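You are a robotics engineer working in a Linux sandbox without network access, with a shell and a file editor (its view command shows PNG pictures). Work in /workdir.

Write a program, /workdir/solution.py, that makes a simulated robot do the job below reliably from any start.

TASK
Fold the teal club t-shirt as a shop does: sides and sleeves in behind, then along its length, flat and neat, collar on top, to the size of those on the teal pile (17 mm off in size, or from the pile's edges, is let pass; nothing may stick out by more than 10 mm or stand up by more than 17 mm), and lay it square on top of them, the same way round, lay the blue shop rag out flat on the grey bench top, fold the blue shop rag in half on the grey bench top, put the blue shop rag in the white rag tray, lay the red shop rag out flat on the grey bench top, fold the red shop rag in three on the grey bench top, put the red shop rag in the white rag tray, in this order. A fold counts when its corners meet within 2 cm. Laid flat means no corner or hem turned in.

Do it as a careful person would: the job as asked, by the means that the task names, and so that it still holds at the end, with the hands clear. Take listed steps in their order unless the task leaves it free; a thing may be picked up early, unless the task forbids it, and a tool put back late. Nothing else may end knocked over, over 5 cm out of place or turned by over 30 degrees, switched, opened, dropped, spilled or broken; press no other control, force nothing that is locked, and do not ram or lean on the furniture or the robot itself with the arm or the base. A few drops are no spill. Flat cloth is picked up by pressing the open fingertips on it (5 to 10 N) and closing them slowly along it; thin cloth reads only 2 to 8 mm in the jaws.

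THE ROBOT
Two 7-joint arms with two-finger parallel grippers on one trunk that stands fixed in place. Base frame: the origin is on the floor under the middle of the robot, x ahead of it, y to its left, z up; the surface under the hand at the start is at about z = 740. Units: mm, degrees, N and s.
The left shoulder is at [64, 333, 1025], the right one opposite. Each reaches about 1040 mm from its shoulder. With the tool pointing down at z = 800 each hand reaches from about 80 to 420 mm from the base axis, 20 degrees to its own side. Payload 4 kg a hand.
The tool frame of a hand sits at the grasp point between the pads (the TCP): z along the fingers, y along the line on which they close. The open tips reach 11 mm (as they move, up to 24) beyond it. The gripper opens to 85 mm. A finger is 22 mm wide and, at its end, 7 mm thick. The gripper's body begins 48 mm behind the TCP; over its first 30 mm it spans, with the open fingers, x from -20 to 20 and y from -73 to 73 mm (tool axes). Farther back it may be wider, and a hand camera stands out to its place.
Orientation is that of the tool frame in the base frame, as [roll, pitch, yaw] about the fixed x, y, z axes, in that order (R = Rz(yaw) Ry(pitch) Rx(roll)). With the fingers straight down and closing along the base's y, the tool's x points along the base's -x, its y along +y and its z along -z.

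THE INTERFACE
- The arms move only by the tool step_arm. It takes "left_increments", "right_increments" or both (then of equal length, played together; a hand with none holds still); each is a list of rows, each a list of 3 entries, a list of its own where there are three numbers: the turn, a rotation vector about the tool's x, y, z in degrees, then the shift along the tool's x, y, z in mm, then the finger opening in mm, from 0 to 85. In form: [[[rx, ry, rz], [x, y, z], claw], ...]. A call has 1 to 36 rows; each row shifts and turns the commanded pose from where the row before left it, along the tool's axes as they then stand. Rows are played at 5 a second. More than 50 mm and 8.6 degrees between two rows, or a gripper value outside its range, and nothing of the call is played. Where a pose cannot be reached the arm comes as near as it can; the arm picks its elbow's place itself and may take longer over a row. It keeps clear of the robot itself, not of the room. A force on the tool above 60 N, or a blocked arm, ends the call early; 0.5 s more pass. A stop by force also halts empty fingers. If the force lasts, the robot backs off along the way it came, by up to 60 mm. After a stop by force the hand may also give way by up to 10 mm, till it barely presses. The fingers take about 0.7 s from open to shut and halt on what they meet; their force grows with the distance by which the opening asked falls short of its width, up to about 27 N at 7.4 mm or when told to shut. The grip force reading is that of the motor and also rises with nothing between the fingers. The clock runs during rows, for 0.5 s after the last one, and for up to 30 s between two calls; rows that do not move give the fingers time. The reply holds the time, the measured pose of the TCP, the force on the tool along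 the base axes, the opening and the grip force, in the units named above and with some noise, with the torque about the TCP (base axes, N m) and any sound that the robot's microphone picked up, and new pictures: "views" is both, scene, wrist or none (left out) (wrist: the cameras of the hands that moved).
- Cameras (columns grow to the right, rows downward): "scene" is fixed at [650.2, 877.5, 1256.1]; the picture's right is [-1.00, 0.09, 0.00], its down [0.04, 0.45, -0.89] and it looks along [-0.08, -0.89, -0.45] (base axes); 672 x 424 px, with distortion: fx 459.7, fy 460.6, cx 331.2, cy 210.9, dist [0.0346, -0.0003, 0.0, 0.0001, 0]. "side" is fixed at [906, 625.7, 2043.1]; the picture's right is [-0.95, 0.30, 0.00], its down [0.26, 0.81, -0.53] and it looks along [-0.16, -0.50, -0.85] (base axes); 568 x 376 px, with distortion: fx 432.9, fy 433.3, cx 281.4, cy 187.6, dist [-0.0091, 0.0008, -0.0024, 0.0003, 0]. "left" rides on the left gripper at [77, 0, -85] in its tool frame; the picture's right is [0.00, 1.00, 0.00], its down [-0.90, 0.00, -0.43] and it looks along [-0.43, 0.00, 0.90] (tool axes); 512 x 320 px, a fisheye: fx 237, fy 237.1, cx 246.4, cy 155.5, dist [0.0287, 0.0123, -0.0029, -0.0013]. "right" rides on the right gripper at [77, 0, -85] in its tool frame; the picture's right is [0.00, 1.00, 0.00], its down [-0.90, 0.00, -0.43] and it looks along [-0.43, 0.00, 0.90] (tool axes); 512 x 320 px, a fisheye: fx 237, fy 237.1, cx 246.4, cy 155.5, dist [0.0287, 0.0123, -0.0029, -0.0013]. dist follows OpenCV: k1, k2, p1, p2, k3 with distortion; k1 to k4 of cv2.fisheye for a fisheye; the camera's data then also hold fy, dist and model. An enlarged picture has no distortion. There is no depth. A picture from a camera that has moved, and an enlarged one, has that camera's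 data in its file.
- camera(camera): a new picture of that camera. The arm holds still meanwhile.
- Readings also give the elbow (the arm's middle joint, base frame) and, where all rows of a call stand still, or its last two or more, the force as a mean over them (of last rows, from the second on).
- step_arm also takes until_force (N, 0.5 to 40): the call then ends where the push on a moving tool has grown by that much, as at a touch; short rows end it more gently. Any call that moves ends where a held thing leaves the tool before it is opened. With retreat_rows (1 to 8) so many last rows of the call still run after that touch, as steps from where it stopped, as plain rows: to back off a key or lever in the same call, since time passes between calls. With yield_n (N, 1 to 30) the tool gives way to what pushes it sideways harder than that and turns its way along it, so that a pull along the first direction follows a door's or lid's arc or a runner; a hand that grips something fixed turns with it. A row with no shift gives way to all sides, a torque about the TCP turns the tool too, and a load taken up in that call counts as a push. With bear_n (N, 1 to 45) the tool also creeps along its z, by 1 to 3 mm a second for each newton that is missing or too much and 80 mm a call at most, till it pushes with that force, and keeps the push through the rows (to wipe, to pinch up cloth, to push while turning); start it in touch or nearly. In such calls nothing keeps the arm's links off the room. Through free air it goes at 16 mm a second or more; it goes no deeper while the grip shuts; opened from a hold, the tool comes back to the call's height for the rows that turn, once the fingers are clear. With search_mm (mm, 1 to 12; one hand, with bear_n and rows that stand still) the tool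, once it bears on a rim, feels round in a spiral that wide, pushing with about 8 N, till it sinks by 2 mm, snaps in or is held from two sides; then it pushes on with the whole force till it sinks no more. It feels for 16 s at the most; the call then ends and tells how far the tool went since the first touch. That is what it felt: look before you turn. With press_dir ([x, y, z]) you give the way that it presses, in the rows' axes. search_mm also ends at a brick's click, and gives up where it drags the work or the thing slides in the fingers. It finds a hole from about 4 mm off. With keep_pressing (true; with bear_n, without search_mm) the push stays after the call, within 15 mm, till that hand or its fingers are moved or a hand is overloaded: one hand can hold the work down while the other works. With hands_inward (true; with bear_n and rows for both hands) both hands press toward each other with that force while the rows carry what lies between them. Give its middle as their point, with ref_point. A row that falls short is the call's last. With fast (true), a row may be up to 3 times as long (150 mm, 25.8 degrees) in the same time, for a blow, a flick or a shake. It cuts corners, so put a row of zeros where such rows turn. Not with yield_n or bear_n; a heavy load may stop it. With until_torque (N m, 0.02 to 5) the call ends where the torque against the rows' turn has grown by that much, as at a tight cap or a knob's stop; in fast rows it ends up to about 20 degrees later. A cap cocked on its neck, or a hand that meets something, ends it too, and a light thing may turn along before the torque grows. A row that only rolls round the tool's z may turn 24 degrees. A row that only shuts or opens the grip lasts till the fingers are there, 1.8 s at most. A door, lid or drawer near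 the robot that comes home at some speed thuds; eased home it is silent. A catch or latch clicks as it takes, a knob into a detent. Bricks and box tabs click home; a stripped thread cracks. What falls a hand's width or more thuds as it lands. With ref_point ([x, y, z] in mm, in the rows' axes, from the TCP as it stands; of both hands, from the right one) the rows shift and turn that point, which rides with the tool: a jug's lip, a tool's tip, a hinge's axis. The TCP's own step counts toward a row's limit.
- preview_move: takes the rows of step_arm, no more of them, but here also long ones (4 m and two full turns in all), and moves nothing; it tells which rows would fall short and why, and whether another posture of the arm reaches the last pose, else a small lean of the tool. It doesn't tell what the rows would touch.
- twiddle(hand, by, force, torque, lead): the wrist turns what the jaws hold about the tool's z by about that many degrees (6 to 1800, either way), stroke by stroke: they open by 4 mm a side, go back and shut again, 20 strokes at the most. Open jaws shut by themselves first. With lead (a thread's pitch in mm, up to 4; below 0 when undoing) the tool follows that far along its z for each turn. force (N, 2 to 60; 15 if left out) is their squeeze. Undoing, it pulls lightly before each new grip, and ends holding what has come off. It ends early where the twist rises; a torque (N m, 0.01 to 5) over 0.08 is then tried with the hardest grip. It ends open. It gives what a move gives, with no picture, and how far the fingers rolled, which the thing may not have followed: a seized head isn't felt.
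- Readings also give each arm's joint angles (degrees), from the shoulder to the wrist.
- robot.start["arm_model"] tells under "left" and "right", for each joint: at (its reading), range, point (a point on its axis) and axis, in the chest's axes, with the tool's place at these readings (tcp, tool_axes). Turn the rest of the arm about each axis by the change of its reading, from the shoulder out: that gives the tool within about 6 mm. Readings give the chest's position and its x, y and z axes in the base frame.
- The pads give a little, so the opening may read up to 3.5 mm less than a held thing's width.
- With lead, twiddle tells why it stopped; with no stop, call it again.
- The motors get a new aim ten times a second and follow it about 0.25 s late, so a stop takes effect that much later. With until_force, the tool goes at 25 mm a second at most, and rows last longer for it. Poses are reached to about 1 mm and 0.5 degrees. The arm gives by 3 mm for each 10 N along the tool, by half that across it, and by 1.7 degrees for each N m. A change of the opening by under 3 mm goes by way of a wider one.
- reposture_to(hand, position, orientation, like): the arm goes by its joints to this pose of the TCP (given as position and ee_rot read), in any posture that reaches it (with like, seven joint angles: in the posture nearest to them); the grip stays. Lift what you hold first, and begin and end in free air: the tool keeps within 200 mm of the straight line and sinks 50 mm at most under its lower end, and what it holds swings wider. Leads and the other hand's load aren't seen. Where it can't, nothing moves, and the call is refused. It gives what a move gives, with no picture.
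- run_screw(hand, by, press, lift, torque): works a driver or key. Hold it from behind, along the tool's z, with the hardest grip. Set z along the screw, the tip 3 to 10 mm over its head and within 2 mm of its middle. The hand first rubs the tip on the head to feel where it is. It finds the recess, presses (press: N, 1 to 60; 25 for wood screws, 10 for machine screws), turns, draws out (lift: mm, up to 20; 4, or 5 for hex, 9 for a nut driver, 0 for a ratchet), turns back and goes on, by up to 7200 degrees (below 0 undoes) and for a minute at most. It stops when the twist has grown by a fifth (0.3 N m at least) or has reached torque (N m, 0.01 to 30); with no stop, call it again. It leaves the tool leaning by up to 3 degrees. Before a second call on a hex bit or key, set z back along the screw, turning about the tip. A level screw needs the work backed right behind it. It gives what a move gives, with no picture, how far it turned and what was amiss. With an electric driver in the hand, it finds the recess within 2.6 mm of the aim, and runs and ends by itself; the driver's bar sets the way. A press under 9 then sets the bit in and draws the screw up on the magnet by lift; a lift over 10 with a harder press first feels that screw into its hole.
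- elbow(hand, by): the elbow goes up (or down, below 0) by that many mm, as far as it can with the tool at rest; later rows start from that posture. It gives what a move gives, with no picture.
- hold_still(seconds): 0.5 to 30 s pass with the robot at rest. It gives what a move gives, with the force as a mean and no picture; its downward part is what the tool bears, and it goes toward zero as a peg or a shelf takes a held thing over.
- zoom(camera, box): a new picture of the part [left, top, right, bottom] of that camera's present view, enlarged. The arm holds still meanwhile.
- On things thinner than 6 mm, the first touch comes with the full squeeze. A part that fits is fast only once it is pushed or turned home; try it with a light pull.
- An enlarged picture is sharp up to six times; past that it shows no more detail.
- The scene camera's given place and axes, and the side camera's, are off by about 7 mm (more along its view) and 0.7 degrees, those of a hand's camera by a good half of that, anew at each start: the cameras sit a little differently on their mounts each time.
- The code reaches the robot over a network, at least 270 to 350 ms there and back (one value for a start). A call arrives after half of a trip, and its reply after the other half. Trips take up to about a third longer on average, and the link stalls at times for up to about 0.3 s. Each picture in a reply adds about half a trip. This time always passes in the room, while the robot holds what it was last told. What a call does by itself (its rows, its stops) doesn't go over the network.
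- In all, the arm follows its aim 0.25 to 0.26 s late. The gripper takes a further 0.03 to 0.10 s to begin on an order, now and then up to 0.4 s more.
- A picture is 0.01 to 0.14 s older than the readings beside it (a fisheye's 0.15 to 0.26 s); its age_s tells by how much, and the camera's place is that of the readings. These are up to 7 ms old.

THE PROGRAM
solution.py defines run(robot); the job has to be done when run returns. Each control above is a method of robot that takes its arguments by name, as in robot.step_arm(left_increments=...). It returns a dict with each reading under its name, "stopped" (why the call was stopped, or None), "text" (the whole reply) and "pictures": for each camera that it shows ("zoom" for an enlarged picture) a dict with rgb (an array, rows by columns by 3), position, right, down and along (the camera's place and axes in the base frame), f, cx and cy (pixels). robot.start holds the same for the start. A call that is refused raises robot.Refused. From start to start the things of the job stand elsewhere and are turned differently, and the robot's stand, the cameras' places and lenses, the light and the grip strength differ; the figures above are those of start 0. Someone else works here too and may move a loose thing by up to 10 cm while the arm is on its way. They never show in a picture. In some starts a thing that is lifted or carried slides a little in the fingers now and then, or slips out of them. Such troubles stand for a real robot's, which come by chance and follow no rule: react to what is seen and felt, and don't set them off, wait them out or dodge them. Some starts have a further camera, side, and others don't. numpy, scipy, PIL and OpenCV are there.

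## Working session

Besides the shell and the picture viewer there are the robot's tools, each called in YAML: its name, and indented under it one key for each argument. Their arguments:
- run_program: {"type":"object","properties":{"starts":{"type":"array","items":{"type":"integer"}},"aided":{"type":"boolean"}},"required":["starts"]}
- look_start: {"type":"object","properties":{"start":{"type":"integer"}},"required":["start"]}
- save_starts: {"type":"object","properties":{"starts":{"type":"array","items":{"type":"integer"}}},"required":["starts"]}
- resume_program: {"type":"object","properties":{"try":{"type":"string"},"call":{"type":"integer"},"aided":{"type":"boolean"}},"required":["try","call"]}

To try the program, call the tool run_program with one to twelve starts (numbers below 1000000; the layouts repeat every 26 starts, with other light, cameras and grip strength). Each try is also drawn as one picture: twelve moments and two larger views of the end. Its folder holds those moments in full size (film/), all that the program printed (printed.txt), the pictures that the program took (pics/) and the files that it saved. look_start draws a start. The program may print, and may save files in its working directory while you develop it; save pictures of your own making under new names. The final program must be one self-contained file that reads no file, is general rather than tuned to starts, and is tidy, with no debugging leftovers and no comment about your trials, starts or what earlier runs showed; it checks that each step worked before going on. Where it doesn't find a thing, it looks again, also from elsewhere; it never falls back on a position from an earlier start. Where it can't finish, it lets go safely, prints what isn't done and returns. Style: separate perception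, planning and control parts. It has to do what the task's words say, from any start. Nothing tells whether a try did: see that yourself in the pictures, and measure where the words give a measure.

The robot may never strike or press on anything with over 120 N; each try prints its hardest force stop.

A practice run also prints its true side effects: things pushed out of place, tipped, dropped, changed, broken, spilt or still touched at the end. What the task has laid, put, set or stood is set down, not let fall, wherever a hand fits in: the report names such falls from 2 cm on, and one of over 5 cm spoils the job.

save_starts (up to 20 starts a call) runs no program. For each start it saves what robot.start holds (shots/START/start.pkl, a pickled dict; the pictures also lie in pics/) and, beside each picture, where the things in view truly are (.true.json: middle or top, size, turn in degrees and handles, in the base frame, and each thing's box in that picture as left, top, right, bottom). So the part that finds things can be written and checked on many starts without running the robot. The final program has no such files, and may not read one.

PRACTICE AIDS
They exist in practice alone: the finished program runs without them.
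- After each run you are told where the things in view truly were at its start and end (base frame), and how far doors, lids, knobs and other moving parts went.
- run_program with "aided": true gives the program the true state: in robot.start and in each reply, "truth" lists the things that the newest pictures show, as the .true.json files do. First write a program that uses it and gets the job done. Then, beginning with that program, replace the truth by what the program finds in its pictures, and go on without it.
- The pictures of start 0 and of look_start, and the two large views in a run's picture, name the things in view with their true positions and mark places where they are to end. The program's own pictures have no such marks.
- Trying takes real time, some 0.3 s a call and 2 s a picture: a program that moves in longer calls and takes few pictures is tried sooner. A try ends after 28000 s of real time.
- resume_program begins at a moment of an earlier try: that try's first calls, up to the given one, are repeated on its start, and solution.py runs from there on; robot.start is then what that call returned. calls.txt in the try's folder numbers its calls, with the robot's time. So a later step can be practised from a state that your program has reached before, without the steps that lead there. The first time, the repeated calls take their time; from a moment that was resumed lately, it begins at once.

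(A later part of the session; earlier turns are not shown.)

```bash
cd /workdir; grep -n -i -B3 -A6 "iron" src/*.py | cut -c1-170 | head -70; grep -l -E "def iron" runs/*/solution.py | head -3;  f=$(grep -l -E "def iron" runs/*/solution.py | tail -1); [ -n "$f" ] && grep -A22 "def iron" $f | cut -c1-170; cat src/z_dev.py | head -70 | cut -c1-220
```

```text
src/j_moves.py-60-        grip = Grip(tip - 9 * outward, outward, 62, 0, play=20)
src/j_moves.py-61-        holds = self.holds(Move([grip], [Stop(grip.spot, BENCH + 50)], outward, 0))
src/j_moves.py-62-        if holds:
src/j_moves.py:63:            hook('plan', 'iron', [grip], holds, holds[0].stops)
src/j_moves.py-64-            self.fingers.smooth(holds[0], [(-31, opening) for opening in range(8, 63, 6)])
src/j_moves.py-65-
src/j_moves.py-66-    def pat(self, spots, floor):
src/j_moves.py-67-        """Pats a cloth flat at these spots."""
src/j_moves.py-68-        stops = [Stop(spot, floor + height) for spot in spots for height in (47, V['plow'], V['plow'], 47)]
src/j_moves.py-69-        holds = self.holds(Move([Grip(spots[0], (0, 1), 2, 0, play=60, floor=floor + 45)], stops, (0, 1), 0))
--
src/l_rags.py-71-            shape = self.look()
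src/l_rags.py-72-            hook('corners', shape)
src/l_rags.py-73-            corners = spread_corners(shape)
src/l_rags.py:74:            curled = [corner for corner in corners if smoothed < 2 and corner[0] > (V['iron'], 13.5)[smoothed]]
src/l_rags.py-75-            if curled:
src/l_rags.py-76-                smoothed += 1
src/l_rags.py-77-                for _, tip, way in curled:
src/l_rags.py-78-                    self.attempt(self.worker.smooth, tip, way)
src/l_rags.py-79-            elif corners and lies_flat(shape, corners, 3 * max(tries - 1, 0) + 15 * self.late()):
src/l_rags.py-80-                hook('flat', True)
--
src/z_dev.py-4-np.set_printoptions(precision=1,suppress=True,linewidth=170)
src/z_dev.py-5-V=dict(n=6,press=7,flean=30,tlean=25,tlow=4,wipe=20,taut=1.5,slack=14,drag1=140,drag2=70,drag3=8,U=165,snap=False,film=False,
src/z_dev.py-6- arc=((0.15, 0.42, 0), (0.5, 0.8, 0), (0.78, 0.66, 0.5), (0.94, 0.33, 1), (1.0, 0.0, 1)),moves=14,hints=((-1,0),(0,1),(0,-1),(1,0)),rin=13,rw=42,rlean=30,r
src/z_dev.py:7: farea=71000,blunt=1.5,rfloor=5,uback=10,uforth=12,kpress=5,sc=14,hw=44,hd=34,offd=120,var='',dip=3,cslide=1,how='near',iron=10,easy=8,rwipe=20,rrise=1,cle
src/z_dev.py-8- cuff=136,hemd=415,bulge=3,taper=3,sfloor=2,sw=36,sd=28,swipe=20,sslide=0,sleast=1.85,sopen=20,srise=1,slean=30,hemw=66,L=230,hbulge=6,hfloor=8,mw=40,md=32
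src/z_dev.py-9- sflat=0.95,lw=37,ld=29,ew=40,dw=38,clear=False,pat1=False)
src/z_dev.py-10-V.update(sfloor=8,swipe=22,srise=4,W=180,W2=189,taper=6,L=223,pback=-3,pover=(19,18),bearings=((-15,0,15),(-45,-30),(30,45),(-90,-75,-60),(60,75,90),range
src/z_dev.py-11- rwipe=16,rrise=4,zf=6,zb=-14,how='ends',cin=25,cw=44,cd=34,dip=(2.0,3.0),cpress=12,rpress=8,dhigh=62,croll=34,cslack=8,lslack=2,cflip=0,cunroll=False,top
src/z_dev.py-12-HALF=(((37,70),(93,137)),50,((-159,179,20),(-159,128,20),(-129,115,20),(-84,85,20),(-45,45,24),(0,8,24)))
src/z_dev.py-13-def THIRD(back=98,lean=25,ahead=26,l0=12): return (((31,46),(62,87),(20,188)),ahead,((31,220,0),(31,182,0),(13,166,0),(-back,110,l0),(12-back,80,l0),(-40,
runs/023_start0/solution.py
runs/023_start1/solution.py
runs/023_start11/solution.py
    def iron(self, hold):
        """Pins the cloth with the inner finger and slides the outer one out over its edge."""
        body, hand, grip, axes = self.body, hold.hand, hold.grip, tool_axes(hold.pinch)
        jaws = unit(axes[:2, 1]) * np.sign(axes[:2, 1] @ grip.outward)

        def pose(opening, height):
            shift = axes @ (fingertips(grip.opening) - fingertips(opening))
            return shifted(hold.pinch, shift[:2] + jaws * (opening - grip.opening) / 2, shift[2] + height - Stance.HOVER)

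        body.travel({hand: pose(8, 35)}, {hand: 8}, {hand: [pose(8, 5)]}, {hand: hold.posture})
        body.go({hand: [pose(8, 5)]})
        openings = np.concatenate([[8] * 4, np.linspace(8, grip.opening, 10), [grip.opening]])
        body.play({hand: [shifted(pose(opening, 0), (0.3 * (k % 2), 0)) for k, opening in enumerate(openings)]},
                  {hand: openings}, bear_n=V['ipress'])
        body.follow({hand: [shifted(body.pose(hand), up=45)]})

    def pat(self, hold, stops):
        """Takes the shut fingers through stops."""
        self.body.travel({hold.hand: hold.pinch}, {hold.hand: 2}, {hold.hand: hold.way}, {hold.hand: hold.posture})
        self.body.go(self.ways([hold], stops), 48)

    def put_down(self):
        """Lowers whatever the hands still hold, over the middle of the bench if they can, and opens them."""
--
    def iron(self, tip, outward):
        """Smooths a corner of a cloth outward."""
        grip = Grip(tip - 9 * outward, outward, 62, 0, play=20, dip=V['idip'])
        holds = self.holds(Move([grip], [Stop(grip.spot, BENCH + 50)], outward, 0))
        if holds:
            hook('plan', 'iron', [grip], holds, holds[0].stops)
            self.fingers.iron(holds[0])

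    def pat(self, spots, floor):
        """Pats a cloth flat at these spots."""
        stops = [Stop(spot, floor + height) for spot in spots for height in (47, V['plow'], V['plow'], 47)]
        holds = self.holds(Move([Grip(spots[0], (0, 1), 2, 0, play=60, floor=floor + 45)], stops, (0, 1), 0))
        if holds:
            hook('plan', 'pat', [holds[0].grip], holds, stops)
            self.fingers.pat(holds[0], stops)

    def draw_out(self, cloth, shape, grips, hang, home, bearings):
        """Lifts a cloth by the first of these grips that a hand can take, and lays it down drawn out long."""
        footprint = cover_points(np.array([(0, 30), (0, -30), (-hang / 2, -110), (-hang, -80), (-hang, 80), (-hang / 2, 110)]))

        def bother(places, bearing):
            return 0.3 * np.linalg.norm(places - direction(bearing) * hang / 2 - home, axis=1)



import pickle,traceback,os
np.set_printoptions(precision=1,suppress=True,linewidth=170)
V=dict(n=6,press=7,flean=30,tlean=25,tlow=4,wipe=20,taut=1.5,slack=14,drag1=140,drag2=70,drag3=8,U=165,snap=False,film=False,
 arc=((0.15, 0.42, 0), (0.5, 0.8, 0), (0.78, 0.66, 0.5), (0.94, 0.33, 1), (1.0, 0.0, 1)),moves=14,hints=((-1,0),(0,1),(0,-1),(1,0)),rin=13,rw=42,rlean=30,rdrag=35,rlow=8,zb=-10,zf=4,zslide=0,cslack=1,cin=0,cdiag=0,stack=
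 farea=71000,blunt=1.5,rfloor=5,uback=10,uforth=12,kpress=5,sc=14,hw=44,hd=34,offd=120,var='',dip=3,cslide=1,how='near',iron=10,easy=8,rwipe=20,rrise=1,clean=0,copen=30,crise=1,ipress=4,idip=0,plow=6,
 cuff=136,hemd=415,bulge=3,taper=3,sfloor=2,sw=36,sd=28,swipe=20,sslide=0,sleast=1.85,sopen=20,srise=1,slean=30,hemw=66,L=230,hbulge=6,hfloor=8,mw=40,md=32,mwipe=20,mslide=0,W=185,W2=185,first=12,pw=44,pd=34,ps=62,pslide
 sflat=0.95,lw=37,ld=29,ew=40,dw=38,clear=False,pat1=False)
V.update(sfloor=8,swipe=22,srise=4,W=180,W2=189,taper=6,L=223,pback=-3,pover=(19,18),bearings=((-15,0,15),(-45,-30),(30,45),(-90,-75,-60),(60,75,90),range(135,226,15)),nlies=3,
 rwipe=16,rrise=4,zf=6,zb=-14,how='ends',cin=25,cw=44,cd=34,dip=(2.0,3.0),cpress=12,rpress=8,dhigh=62,croll=34,cslack=8,lslack=2,cflip=0,cunroll=False,top=(136,85),cdrag=14,cforth=22,copen=20,crise=1,cs=105)
HALF=(((37,70),(93,137)),50,((-159,179,20),(-159,128,20),(-129,115,20),(-84,85,20),(-45,45,24),(0,8,24)))
def THIRD(back=98,lean=25,ahead=26,l0=12): return (((31,46),(62,87),(20,188)),ahead,((31,220,0),(31,182,0),(13,166,0),(-back,110,l0),(12-back,80,l0),(-40,62,l0),(-11,35,lean),(0,8,lean)))
V.update(cw=(48,39),cd=19,zb=-13,cpress=8,dip=(1.5,3),cslack=3,carry=(HALF,THIRD()),tleans=(25,12,0,-15,-30))
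NAMES=dict(teal='teal club t-shirt',blue='blue shop rag',red='red shop rag')
LOG=open('log.txt','w');D=dict(n=0,k=0)
def log(*a): print(*a,file=LOG,flush=True)
class Spy:
    def __init__(s,r): s.r=r;s.start=r.start;s.Refused=r.Refused;s.n=0;s.t=0;s.truth={}
    def __getattr__(s,name):
        def f(**k):
            t=time.time();rep=getattr(s.r,name)(**k);s.n+=1;s.t=rep.get('t') or s.t
            for th in rep.get('truth') or []: s.truth[th['name']+('_top' if 'top' in th else '')]=th
            hs=[h for h in HANDS if h+'_increments' in k or k.get('hand')==h]
            odd=[l[:150] for l in rep['text'].split('\n') if ':' not in l[:24] and 'allow a turn' not in l and name not in('camera','zoom')]
            log('  #%d'%s.n,name,len(k.get(hs[0]+'_increments',[])) if hs else k.get('camera'),{a:b for a,b in k.items() if a in('bear_n','until_force','fast')} or '','t',rep.get('t') or '',*['%s %s F%s w%s q%s'%(h[0],np
            return rep
        return f
def shown(s):
    c=s.colours;g=c[...,0]-(c[...,1]+c[...,2])/3+4.9
    return np.ascontiguousarray((np.clip(np.exp(np.stack([g+c[...,2],g,g+c[...,1]],-1))-3,0,255)*(s.merit>0)[...,None]).astype(np.uint8))
DG=Grid((200,-450),(900,650),1.25)
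def poly(P,col=(0,255,255),closed=True): cv2.polylines(D['im'],[(DG.index(np.array(P))[:,::-1]*8).astype(np.int32)],closed,col,1,cv2.LINE_AA,3)
def text(t,row=0): cv2.putText(D['im'],t,(8,60+26*row),0,0.8,(255,255,255),2)
def save(): cv2.imwrite('o%02d.jpg'%D['n'],D['im'],[cv2.IMWRITE_JPEG_QUALITY,92])
def SCENE(J):
    if 'scene' not in D: D['scene']=J.body.robot.camera(camera='scene')['pictures']['scene']
    return D['scene']
def survey(J,key=None):
    f='/workdir/out/survey_%s.pkl'%key
    if key and os.path.exists(f):
        d=pickle.load(open(f,'rb'));E=J.eyes;E.mounts,E.colours=d['m'],d['c'];E.sample=E.view('left',d['p']);R=J.room;R.left,R.right=d['lr'];R.pile,R.tray=Box(*d['pile']),Box(*d['tray']);return
    J.eyes.survey();R=J.room
    if key: pickle.dump(dict(m=J.eyes.mounts,c=J.eyes.colours,p=J.body.picture('left'),lr=(R.left,R.right),pile=(R.pile.centre,R.pile.axis,R.pile.size),tray=(R.tray.centre,R.tray.axis,R.tray.size)),open(f,'wb'))
def hook(kind,*a):
    J=D['J'];R=D['R']
    if kind=='look':
        cloth,shape,views=a;D['n']+=1;D['im']=shown(Sight(DG,shape.sight.z,views));t=R.truth.get(NAMES[cloth])
        log('LOOK',D['n'],cloth,'t',R.t,'area %.0f'%shape.area,'views',len(views),*([t['own_corners'],t.get('neck'),'open',t['lies_open'],'top',t['top_z']] if t else []))
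        if cloth=='teal' and shape.sight.z>780: log('PILE',[v for k,v in R.truth.items() if 'folded' in k])
        if t: text('top %d open %.2f'%(t['top_z']-740,t['lies_open']),1)
        for b in (J.room.pile,J.room.tray): poly(b.outline(),(200,200,200))
        s=shape.sight;pickle.dump(dict(cloth=cloth,corner=s.grid.corner,z=s.z,colours=cv2.imencode('.jpg',shown(s),[cv2.IMWRITE_JPEG_QUALITY,96])[1],mask=np.packbits(shape.mask),shape=s.grid.shape,truth=t),open('s%02d.pk
        save()
    elif kind=='fit':
        shape,lie,flat,creased=a;log('FIT flat %.3f creased %.3f'%(flat.score,creased.score),shape.printed)
        text('%.2f %.2f'%(flat.score,creased.score))
        if lie.score>0.8:
            P=lie.spread(lie.pattern);poly(P)
            if lie.creased: poly(lie.mirror(P),(255,0,255))
        save()
    elif kind=='corners':
        for c in a[0].corners():
            poly([c.tip+c.ways[0]*c.runs[0],c.tip,c.tip+c.ways[1]*c.runs[1]],closed=False)
        log('CORNERS',*['%s %.0f %s'%(c.tip.round(),c.flaw,np.round(c.runs)) for c in a[0].corners()]);save()
    elif kind=='box':
        log('BOX',a[0].centre,'%.1f'%heading(a[0].axis),a[0].size,*a[1:]);poly(a[0].outline());text('%d x %d'%tuple(a[0].size));save()
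    elif kind=='plan':
        name,grips,holds,stops=a
        log('PLAN',name,'#%d'%R.n,*['%s %s %s -> %s %s'%(h.hand[0],h.grip.edge.round(),h.pinch[3:].round(),stops[-1].places[h.index].round(),h.pose(stops[-1])[3:].round()) for h in holds]);text(name,2)
```

```bash
cd /workdir; ls fin tools; wc -l fin/*.py; cat tools/f.sh; cat fin/l_job.py
```

```text
fin:
a_head.py
b_kin.py
d_cam.py
e_see.py
f_fit.py
g_plan.py
h_moves.py
i_ctl.py
j_eyes.py
k_worker.py
l_job.py

tools:
at.py
b.sh
crop.py
dd.py
ex.sh
f.sh
grid.py
load.py
m.sh
mock.py
mock2.py
mont.py
overview.py
rows.py
rp.py
seq.py
shape.py
sheet.py
snaps.py
sum.sh
t_cal.py
t_chk.py
t_col.py
t_corn.py
t_cs.py
t_cv.py
t_fit.py
t_fl.py
t_flat.py
t_fold.py
t_half.py
t_lay.py
t_lies.py
t_map.py
t_mesh.py
t_p2.py
t_pile.py
t_piles.py
t_pink.py
t_pk.py
t_pl.py
t_q2.py
t_r2.py
t_rag.py
t_rag2.py
t_rc.py
t_red.py
t_s2.py
t_sh.py
t_slide.py
t_slide2.py
t_stuck.py
t_things.py
t_tray.py
t_tuck.py
t_w.py
t_why.py
t_x.py
tidy1.py
w.py
    97 fin/a_head.py
   219 fin/b_kin.py
   174 fin/d_cam.py
   168 fin/e_see.py
   254 fin/f_fit.py
   365 fin/g_plan.py
   146 fin/h_moves.py
   365 fin/i_ctl.py
   133 fin/j_eyes.py
   126 fin/k_worker.py
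   470 fin/l_job.py
  2517 total
#!/bin/bash
cd /workdir; cat fin/[a-z]_*.py > solution.py
# ======================================================================================
# The job
# ======================================================================================

class Work:
    """Takes a cloth through its steps: flat, folded, put away. Where one goes wrong, it starts over.

    Once the robot's clock has passed until, a flawed step is let stand and noted in flaws instead.
    kinds names the moves made so far toward having the cloth flat.
    """

    GRACE, ROUNDS = 200.0, 12
    HOME = HANG = BEARINGS = None

    def __init__(self, worker, cloth, until):
        self.worker, self.eyes, self.room = worker, worker.eyes, worker.room
        self.cloth, self.name, self.until = cloth, CLOTHS[cloth], until
        self.expected, self.held, self.kinds = None, None, []
        self.undone = f"the {self.name} is not folded and put away"
        self.flaws = [self.undone]

    def late(self, grace=0.0):
        return self.worker.body.clock() > self.until + grace

    def do(self):
        for _ in range(self.ROUNDS):
            self.flaws = [self.undone]
            try:
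                self.go_through()
                self.flaws.remove(self.undone)
                return
            except MISHAPS as trouble:
                self.kinds = []
                self.recover(trouble)
            if self.late(self.GRACE):
                return

    def recover(self, trouble):
        self.drop(trouble)
        if isinstance(trouble, Untidy):
            self.attempt(trouble.undo)
        elif isinstance(trouble, NoWay):
            self.attempt(lambda: self.open(self.look()))

    def drop(self, trouble):
        """Gives up the move at hand."""
        self.worker.report(trouble)
        self.worker.fingers.put_down()
        self.expected = None

    def attempt(self, move, *arguments):
        """Makes a move that may fail without harm."""
        try:
            move(*arguments)
        except MISHAPS as trouble:
            self.drop(trouble)
            self.kinds.append("slip")

    def require(self, good, flaw, undo):
        if not good and not self.late():
            raise Untidy(flaw, undo)
        self.flaws += [flaw] * (not good)

    def report(self, state, size):
        self.worker.report(f"the {self.name} {state}: {size[0]:.0f} x {size[1]:.0f} mm")

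    def look(self):
        return self.eyes.look(self.cloth, self.expected)

    def open(self, shape):
        """One move toward having the cloth flat: the first lay with two hands that can be made, else a draw with one."""
        for kind, lay in self.lays(shape):
            with contextlib.suppress(NoWay):
                self.expected = self.worker.lay_out(self.cloth, shape, home=self.HOME, **lay)
                self.kinds.append(kind)
                return
        self.draw(shape, self.draw_grips(shape) + top_grips(self.room, shape.middle))

    def draw(self, shape, grips):
        self.expected, self.held = self.worker.draw_out(self.cloth, shape, grips, self.HANG, self.HOME + (30, 0), self.BEARINGS)
        self.kinds.append("draw")

    def taking_up(self, shape, spot):
        """The move that undoes a fold by lifting the cloth at a spot."""
        return lambda: self.draw(shape, top_grips(self.room, spot) + top_grips(self.room, shape.middle))

    def go_through(self):
        """Lays the cloth flat, folds it and puts it away."""
        raise NotImplementedError

    def lays(self, shape):
        """The ways to lay the cloth out with two hands, as kinds and arguments of lay_out; the best first."""
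        raise NotImplementedError

    def draw_grips(self, shape):
        """Grips for drawing the cloth out with one hand; the best first."""
        raise NotImplementedError


class ShirtWork(Work):
    """Lays the shirt flat, face down; folds it; and turns it over onto the pile."""

    HOME = np.array([500.0, 30.0])
    HANG, BEARINGS = 520.0, (90, 270, 75, 105, 255, 285)
    DETOUR = 500.0
    PATS = ((-92, -58), (-92, 58), (-62, 58), (-62, -58), (0, -40), (0, 0), (0, 40), (60, 58), (60, 0), (60, -58))

    def __init__(self, worker, until):
        super().__init__(worker, "teal", until)
        self.lies, self.limit = [], math.inf

    def go_through(self):
        self.clear_pile()
        self.put_away(*self.fold(*self.flatten()))

    def clear_pile(self):
        """Takes any rag that lies on the pile or against it out of the way."""
        for cloth in ("blue", "red"):
            for _ in range(4):
                shape = self.room.cloths.get(cloth)
                if not shape or self.room.pile.distance(shape.rim).min() < 45:
                    self.attempt(self.move_aside, cloth)

    def move_aside(self, cloth):
        shape, pile = self.eyes.look(cloth), self.room.pile
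        grips = [tip_grip(shape, tip) for tip in farthest_tips(shape, pile.centre) if pile.distance(tip) > 45]
        if pile.distance(shape.rim).min() < 45:
            expected, _ = self.worker.draw_out(cloth, shape, grips + top_grips(self.room, shape.middle), 330,
                                               np.array([800.0, self.room.left - 200]), range(0, 360, 30))
            self.eyes.look(cloth, expected)

    def effort(self, lie):
        """What it would cost the arms to fold the shirt from where it lies flat, and to put it away."""
        down, half = direction(lie.angle), FOLD_WIDTH / 2
        total = 45 * abs(math.sin(math.radians(2 * lie.angle)))
        folds = [side_folds(as_planned, lie, side, lie.at((0, side * half)), side * left_of(down)) for side in (1, -1)]
        strip = Box(lie.at((SHIRT_LENGTH / 2, 0)), -down, (SHIRT_LENGTH, FOLD_WIDTH))
        for moves in folds + [hem_folds(as_planned, strip)]:
            total += self.worker.cost(moves)
            if total == math.inf:
                return total
        packet = Box(lie.at((FOLD_LENGTH / 2, 0)), down, (FOLD_LENGTH, FOLD_WIDTH))
        return total + min(self.worker.cost(pile_transfers(as_planned, packet, self.room.pile)), self.DETOUR)

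    def good_lies(self):
        """The lies of the flat shirt from which all of the folding can be done; the easiest first."""
        def bother(places, bearing):
            middles, hems = (places + direction(bearing) * SHIRT_LENGTH * share for share in (0.5, 1))
            return 0.3 * np.linalg.norm(middles - self.HOME, axis=1) + np.maximum(hems[:, 0] - 780, 0)

        found, footprint = [], cover_points((SHIRT - (5, 0)) * (1, 1.06))
        for bearings in ((-15, 0, 15), (-45, -30), (30, 45), (-75, -60), (-90,), (60, 75, 90), range(135, 226, 15)):
            for origin, angle, cost in itertools.islice(self.room.placings("teal", footprint, bearings, bother), 3):
                lie = Lie(SHIRT, *origin, angle)
                found.append((cost + self.effort(lie), lie))
            if bearings[0] > 45 and sum(cost < self.DETOUR for cost, _ in found) >= 2:
                break
        found.sort(key=lambda entry: entry[0])
        self.limit = found[0][0] + 130
        return [lie for cost, lie in found if cost < self.limit]

    def look(self):
        """The shirt's shape on the bench; if it is not there, it is first taken off the pile."""
        try:
            return super().look()
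        except Lost:
            self.taking_up(self.look_at_pile(), self.room.pile.at(80, -62))()
            return super().look()

    def flatten(self):
        """Gives the shape and the lie of the shirt once it is flat, face down, where it can be folded."""
        self.lies, tries = self.lies or self.good_lies(), 0
        while not self.late(self.GRACE):
            shape = self.look()
            flat = shape.shirt_lies[0]
            if flat.score > 0.93 and not shape.printed:
                tries += 1 + 5 * self.late()
                if flat.score > 0.95 - 0.005 * max(tries - 2, 0):
                    if self.effort(flat) < self.limit + 60 * tries:
                        self.report("lies flat", shape.box(direction(flat.angle)).size)
                        return shape, flat
                    self.lies.sort(key=lambda good: length(good.origin - flat.origin) < 50
                                   and abs(wrap(good.angle - flat.angle)) < 15)
            self.attempt(self.open, shape)
        raise Trouble("the t-shirt does not come to lie flat")

    def square_lays(self, shape, lie):
        """The ways to lay the shirt out by its shoulders or by the corners of its hem."""
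        shoulders, hems = [shoulder(165), shoulder(-165)], [SHIRT[9], SHIRT[10]]
        for kind, pair, ahead in (("shoulders", shoulders, -1), ("hem", hems, 1)):
            if all(is_free(shape, lie, p) for p in pair) and lie.over(pair[0]) == lie.over(pair[1]):
                face_up = shape.printed == (lie.over(pair[0]) == lie.over((150, 0)))
                ways = [lie.way(p, (ahead, (0.45 if ahead < 0 else 1) * np.sign(p[1]))) for p in pair]
                edges = [(shape.edge if ahead < 0 else shape.tip)(lie.at(p), way, 35) for p, way in zip(pair, ways)]
                line, bearing = pair[0][0] - 20 * ahead, 90 - 90 * ahead
                yield kind, dict(grips=[Grip.across(edge, way, 37, 29) for edge, way in zip(edges, ways)],
                                 footprint=(SHIRT * (1, 1.08) - (line, 0)) * ahead,
                                 wanted=bearing + (self.lies[0].angle if self.lies else 0),
                                 lead=lie.way(pair[0], (ahead, 0)) * (-1 if face_up else 1), span=2 * pair[0][1] - 20,
                                 targets=[(good.at((line, 0)), good.angle + bearing) for good in self.lies])

    def lays(self, shape):
        kinds, (flat, creased) = self.kinds, shape.shirt_lies
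        lie = creased if creased.score > flat.score + 0.035 else flat
        misled = shape.area < 100000 and len(kinds) > 1 and set(kinds[-2:]) <= {"shoulders", "hem"}
        if lie.score > 0.84 and not misled:
            square = sorted(self.square_lays(shape, lie), key=lambda entry: kinds[-1:] == [entry[0]])
            yield from (entry for entry in square if kinds[-2:] != [entry[0]] * 2)
            yield from ((kind, dict(lay, targets=None)) for kind, lay in square if kinds[-2:] != [kind] * 2)
        ends, drawn = two_ends(shape), kinds[-1:] == ["draw"]
        third = third_tip(shape, *ends)
        if drawn and (length(ends[0] - ends[1]) > 465 or kinds[-2:] == ["draw"] * 2):
            yield "ends", dict(grips=[tip_grip(shape, tip, 40) for tip in ends], most=580,
                               footprint=np.array([(0.0, 265), (0, -265), (-300, -150), (-300, 150)]))
        if not drawn and shape.area > 60000 and kinds[-2:] != ["third"] * 2:
            for end in sorted(ends, key=lambda end: -length(end - third)):
                yield "third", dict(grips=[tip_grip(shape, tip, 40) for tip in (third, end)], most=560,
                                    footprint=np.array([(0.0, 230), (0, -230), (-390, -160), (-390, 160)]))

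    def draw_grips(self, shape):
        """The shirt's tips, and now and then a place farther in, which frees what is caught."""
        drawn = self.kinds[-1:] == ["draw"]
        tips = farthest_tips(shape, self.held if drawn else shape.centre)
        inward = tips[0] + 90 * unit(shape.middle - tips[0])
        if not drawn and shape.area > 60000:
            tips.insert(0, third_tip(shape, *two_ends(shape)))
        stuck = self.kinds.count("draw") % 3 == 2 and len(self.kinds) > 4 and shape.inside(inward) > 20
        return top_grips(self.room, inward) * bool(stuck) + [tip_grip(shape, tip, 38, least=Fingers.EMPTY) for tip in tips]

    def fold(self, shape, lie):
        """Folds the flat shirt; gives its shape and its box, whose axis points away from the collar."""
        worker, out, half = self.worker, left_of(direction(lie.angle)), FOLD_WIDTH / 2
        worker.move("fold the first side", side_folds(shape.edge, lie, 1, lie.at((0, half)), out))
        shape = self.eyes.look("teal")
        crease = np.array([shape.edge(lie.at((down, half - 10)), out, 50) for down in np.linspace(70, 340, 10)])
        down = rotated(unit(crease[6:].mean(0) - crease[:4].mean(0)), math.degrees(FOLD_TAPER / 280))
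        moved = shape.refit(SHIRT, [*lie.origin, lie.angle, heading(out), half])
        if moved.score > 0.92 and abs(wrap(moved.angle - lie.angle)) < 15:
            lie = moved
        second = crease[:5].mean(0) - left_of(down) * (FOLD_WIDTH + FOLD_BULGE + FOLD_TAPER)
        worker.move("fold the second side", side_folds(shape.edge, lie, -1, second, -left_of(down)))
        shape = self.eyes.look("teal", z=BENCH + 6)
        strip = shape.box(-down)
        self.report("has its sides folded in", strip.size)
        self.require(-12 < strip.size[1] - FOLD_WIDTH < 14 and strip.overhang(shape.rim)[1] < 16 and strip.size[0] > 400,
                     "the t-shirt's sides are not folded neatly", self.taking_up(shape, strip.at(strip.size[0] / 2 - 130, 0)))
        strip = strip.reaching(shape.rim)
        worker.move("fold the hem up", hem_folds(shape.edge, strip))
        return self.look_at_packet(Box(strip.at((strip.size[0] - FOLD_LENGTH) / 2, 0), -strip.axis, (FOLD_LENGTH, FOLD_WIDTH)))

    def look_at_packet(self, expected):
        """The folded shirt's shape and its box, whose axis points to its fold."""
        shape = self.eyes.look("teal", expected.outline(), z=BENCH + 10)
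        box = shape.box(-expected.axis).reaching(shape.rim)
        self.report("is folded", box.size)
        self.require(abs(box.size[0] - FOLD_LENGTH) < 16 and -9 < box.size[1] - FOLD_WIDTH < 24
                     and box.overhang(shape.rim).max() < 14,
                     "the t-shirt is not folded neatly to size", self.taking_up(shape, box.at(30, 0)))
        return shape, Box(box.centre, -box.axis, box.size)

    def turns(self, shape, packet):
        """Moves that put the folded shirt down elsewhere; first those to where it can go on the pile from."""
        grips, pile = packet_grips(shape.edge, packet), self.room.pile

        def bother(places, bearing):
            return (0.4 * np.linalg.norm(places - self.HOME, axis=1) + abs(wrap(bearing - heading(pile.axis)))
                    + 3 * max(abs(wrap(bearing - heading(packet.axis))) - 90, 0))

        footprint = cover_points(Box((0, 0), (1, 0), packet.size + 60).outline())
        goals = [Box(place, direction(bearing), packet.size) for place, bearing, _ in
                 itertools.islice(self.room.placings("teal", footprint, range(0, 360, 15), bother), 8)]
        handy = (goal for goal in goals if self.worker.cost(pile_transfers(as_planned, goal, pile)) < math.inf)
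        for goal in itertools.chain(handy, goals):
            yield Move(grips, transfer_stops(grips, packet, goal, BENCH + 4), goal.axis, 20, result=goal, opening=30)

    def put_away(self, shape, packet):
        pile = self.eyes.pile()
        for _ in range(3):
            if self.worker.cost(pile_transfers(shape.edge, packet, pile)) < math.inf:
                break
            shape, packet = self.look_at_packet(self.worker.move("turn the t-shirt", self.turns(shape, packet)))
        self.worker.move("put the t-shirt on the pile", pile_transfers(shape.edge, packet, pile))
        self.attempt(self.worker.pat, [pile.at(*spot) for spot in self.PATS], PILE_TOP + 3)
        shape = self.look_at_pile()
        size = np.ptp(pile.local(shape.rim), axis=0)
        self.report("is on the pile", size)
        self.require(shape.printed and pile.overhang(shape.rim).max() < 21 and (size - PILE_SIZE < 30).all(),
                     "the t-shirt does not lie square on the pile", self.taking_up(shape, pile.at(80, -62)))
        del self.room.cloths["teal"]

    def look_at_pile(self):
        return self.eyes.look("teal", self.room.pile.outline(10), z=PILE_TOP + 12, with_pile=True)


class RagWork(Work):
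    """Lays a rag flat, folds it into layers and puts it in the tray, on the rag under, if there is one."""

    HOME = np.array([530.0, 20.0])
    HANG, BEARINGS = 370.0, (90, 270, 75, 105, 255, 285, 60, 120, 240, 300)
    SPREAD = RAG - (RAG_SIDE / 2 - 20, 0)

    def __init__(self, worker, cloth, layers, until, under=None):
        super().__init__(worker, cloth, until)
        self.layers, self.under = layers, under
        self.floor, self.goal = TRAY_FLOOR + 5 * bool(under), None

    def go_through(self):
        folded = self.worker.move(f"fold the {self.name}", self.ways_to_fold(self.flatten()))
        self.put_away(*self.look_at_fold(folded))

    def flatten(self):
        """Gives the rag's shape once it is flat; curled corners are stroked out, twice, before it is laid anew."""
        smoothed = tries = 0
        while not self.late(self.GRACE):
            shape = self.look()
            corners = spread_corners(shape)
            curled = [corner for corner in corners if smoothed < 2 and corner[0] > (10, SHARP_CORNER)[smoothed]]
            if curled:
                smoothed += 1
                for _, tip, way in curled:
                    self.attempt(self.worker.smooth, tip, way)
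            elif corners and lies_flat(shape, corners, 3 * max(tries - 1, 0) + 15 * self.late()):
                self.report("lies flat", shape.box((1, 0)).size)
                self.flaws += [f"the {self.name} had a curled corner when it was folded"] * (not lies_flat(shape, corners, 6))
                return shape
            else:
                smoothed, tries = 0, tries + bool(corners)
                self.attempt(self.open, shape)
        raise Trouble(f"the {self.name} does not come to lie flat")

    def hem_lays(self, shape):
        """The ways to lay the rag out by a whole hem. If that has not made it flat, it is turned over."""
        kinds, corners = self.kinds, spread_corners(shape)
        over = kinds[-1:] == ["hem"] and bool(corners or kinds[-2:] == ["hem"] * 2 and shape.area > 60000)
        hems = [([corner_grip(shape, corner, out) for corner in (a, b)], out) for a, b, out in showing_hems(shape)[:2]]
        if corners:
            sign = -1 if kinds[-1:] == ["over"] else 1
            hems = [hem[1:] for hem in sorted(box_hems(shape, corners), key=lambda hem: sign * hem[0] - 4 * abs(hem[2][0]))]
        for grips, out in hems:
            yield "over" if over else "hem", dict(grips=grips, footprint=self.SPREAD, lead=-out if over else out, unroll=not over)

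    def lays(self, shape):
        kinds = self.kinds
        if not (kinds[-1:] == ["hem"] and shape.area < 45000 or kinds[-3:] == ["hem"] * 3 and shape.area < 60000):
            yield from self.hem_lays(shape)
        sides = [(corner, side) for corner in shape.corners() if corner.flaw < 14 for side in (0, 1)]
        sides.sort(key=lambda entry: 3 * entry[0].flaw - entry[0].runs[entry[1]])
        for corner, side in sides[:3]:
            run = corner.runs[side]
            if (run > 160 and shape.area > (66000 if kinds[-2:] == ["part"] * 2 else 45000)
                    or run > 215 and shape.area > 30000 and "part" not in kinds[-2:]):
                far = hem_grip(shape, corner, side, min(run - 16, 250))
                yield "part", dict(grips=[corner_grip(shape, corner, far.outward), far], footprint=self.SPREAD,
                                   lead=far.outward, unroll=True)
        ends = two_ends(shape)
        third = third_tip(shape, *ends)
        legs = [length(end - third) for end in ends]
        if "third" not in kinds[-3:] and shape.area < 55000 and length(ends[0] - ends[1]) > 330 and min(legs) > 205:
            for _, end in sorted(zip(legs, ends), key=lambda entry: abs(entry[0] - RAG_SIDE + 10)):
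                yield "third", dict(grips=[tip_grip(shape, tip) for tip in (third, end)], footprint=self.SPREAD)
        for corner, side in sides[:4] if "slant" not in kinds[-3:] else []:
            tip = farthest_tips(shape, corner.tip, 1)[0]
            if corner.runs[side] > 80 and length(tip - corner.tip) > 300:
                yield "slant", dict(grips=[hem_grip(shape, corner, side, min(corner.runs[side] - 20, 120)), tip_grip(shape, tip)],
                                    footprint=np.array([(15.0, 170), (15, -170), (-90, -200), (-230, 0), (-90, 200)]))
        if kinds[-1:] == ["draw"] and len(kinds) > 1 and "ends" not in kinds[-4:] and length(ends[0] - ends[1]) > 300:
            yield "ends", dict(grips=[tip_grip(shape, tip) for tip in ends], most=400,
                               footprint=np.array([(15.0, 190), (15, -190), (-200, 0)]))

    def draw_grips(self, shape):
        """The rag's corners and tips, and now and then a side, so as not to go round in circles."""
        kinds = self.kinds
        if kinds[-1:] == ["draw"]:
            tips = farthest_tips(shape, self.held)
        else:
            tips = [corner.tip for corner in shape.corners() if corner.flaw < 10 and min(corner.runs) < 180]
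            tips += farthest_tips(shape, shape.centre)
        if kinds[-1:] in (["ends"], ["slant"]) or kinds[-1:] == ["draw"] and kinds.count("draw") % 3 == 0:
            tips.insert(0, third_tip(shape, *two_ends(shape)))
        return [tip_grip(shape, tip) for tip in tips]

    def unfold(self, shape, box):
        """Lays the folded rag out again by its top layer, whose free edge the box's axis points to."""
        spots = [box.at(box.size[0] / 2 - 32, across) for across in (105, -105)]
        if shape.inside(np.array(spots)).min() > 15:
            grips = [Grip(spot, box.axis, 40, 30, play=25, floor=self.room.floor_at(spot)) for spot in spots]
            with contextlib.suppress(NoWay):
                self.expected = self.worker.lay_out(self.cloth, shape, grips, self.SPREAD, self.HOME, unroll=True)
                return
        self.taking_up(shape, shape.middle)()

    def ways_to_fold(self, shape):
        """The folds after which the rag can go in the tray; first those that bury no curled corner."""
        space, corners = self.room.space(self.cloth), spread_corners(shape)
        boxes = [shape.box(hint) for hint in ((-1, 0), (0, 1), (0, -1), (1, 0))]
        boxes.sort(key=lambda box: max(SHARP_CORNER, *(flaw for flaw, _, way in corners if way @ box.axis < 0)))
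        for move in (move for box in boxes for move in rag_folds(shape, box, self.layers)):
            roomy = Box(move.result.centre, move.result.axis, move.result.size + (24, 0))
            if space(roomy.outline(20)).min() > 0 and self.worker.cost(
                    tray_transfers(as_planned, roomy, self.layers, self.room.tray, self.floor)) < math.inf:
                yield move

    def is_neat(self, shape, box, leeway):
        """Whether the outline is that of the folded rag, with its layers square on each other."""
        wider, longer = box.size - (RAG_SIDE / self.layers, RAG_SIDE)
        return (-6 - leeway < wider < 4 * self.layers + leeway and -5 - 2 * leeway < longer < 9 + leeway / 2
                and box.overhang(shape.rim).max() < 8 + leeway and shape.inside(box.outline()).min() > -11 - leeway)

    def look_at_fold(self, expected):
        """The folded rag's shape and its box, whose axis points to the free edge of the top layer."""
        shape = self.eyes.look(self.cloth, expected.outline(20), z=BENCH + 5)
        box = shape.box(expected.axis)
        self.report("is folded", box.size)
        self.require(self.is_neat(shape, box, 0), f"the {self.name} is not folded neatly", lambda: self.unfold(shape, box))
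        return shape, box

    def put_away(self, shape, box):
        misses = np.zeros(2, int)
        for _ in range(6):
            try:
                moves = tray_transfers(shape.edge, box, self.layers, self.eyes.tray(), self.floor, misses)
                return self.check_in_tray(self.worker.move(f"put the {self.name} in the tray", moves))
            except Miss as miss:
                misses[miss.indices] += 1
                self.drop(miss)
                shape, box = self.look_at_fold(box)
        raise Untidy(f"the {self.name} cannot be picked up", lambda: self.unfold(shape, box))

    def check_in_tray(self, goal):
        self.goal, tray = goal, self.eyes.tray()
        shape = self.eyes.look(self.cloth, goal.outline(), z=self.floor + 5)
        box = shape.box(goal.axis)
        self.report("is in the tray", box.size)
        self.require(self.is_neat(shape, box, 4) and tray.overhang(shape.rim).max() < 0,
                     f"the {self.name} does not lie neatly in the tray", lambda: self.take_out(shape, box))

    def take_out(self, shape, box):
        """Takes the rag out of the tray again, and sees to the one under it."""
        self.goal = None
        if not self.under:
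            self.unfold(shape, box)
            return
        self.taking_up(shape, shape.middle)()
        self.look()
        if self.under.goal:
            self.under.see_to(self.until - self.GRACE)

    def see_to(self, until):
        """Folds the rag anew if it no longer lies neatly in the tray."""
        self.until = until
        try:
            self.check_in_tray(self.goal)
        except MISHAPS as trouble:
            self.recover(trouble)
            self.do()


def run(robot):
    worker = Worker(robot)
    blue = RagWork(worker, "blue", layers=2, until=1400)
    works = [ShirtWork(worker, until=780), blue, RagWork(worker, "red", layers=3, until=1850, under=blue)]
    try:
        worker.eyes.survey()
        for work in works:
            work.do()
    except (*MISHAPS, robot.Refused) as trouble:
        worker.report(trouble)
        worker.fingers.put_down()
    flaws = list(dict.fromkeys(flaw for work in works for flaw in work.flaws))
    worker.report("not done: " + "; ".join(flaws) if flaws else "all is done")
```

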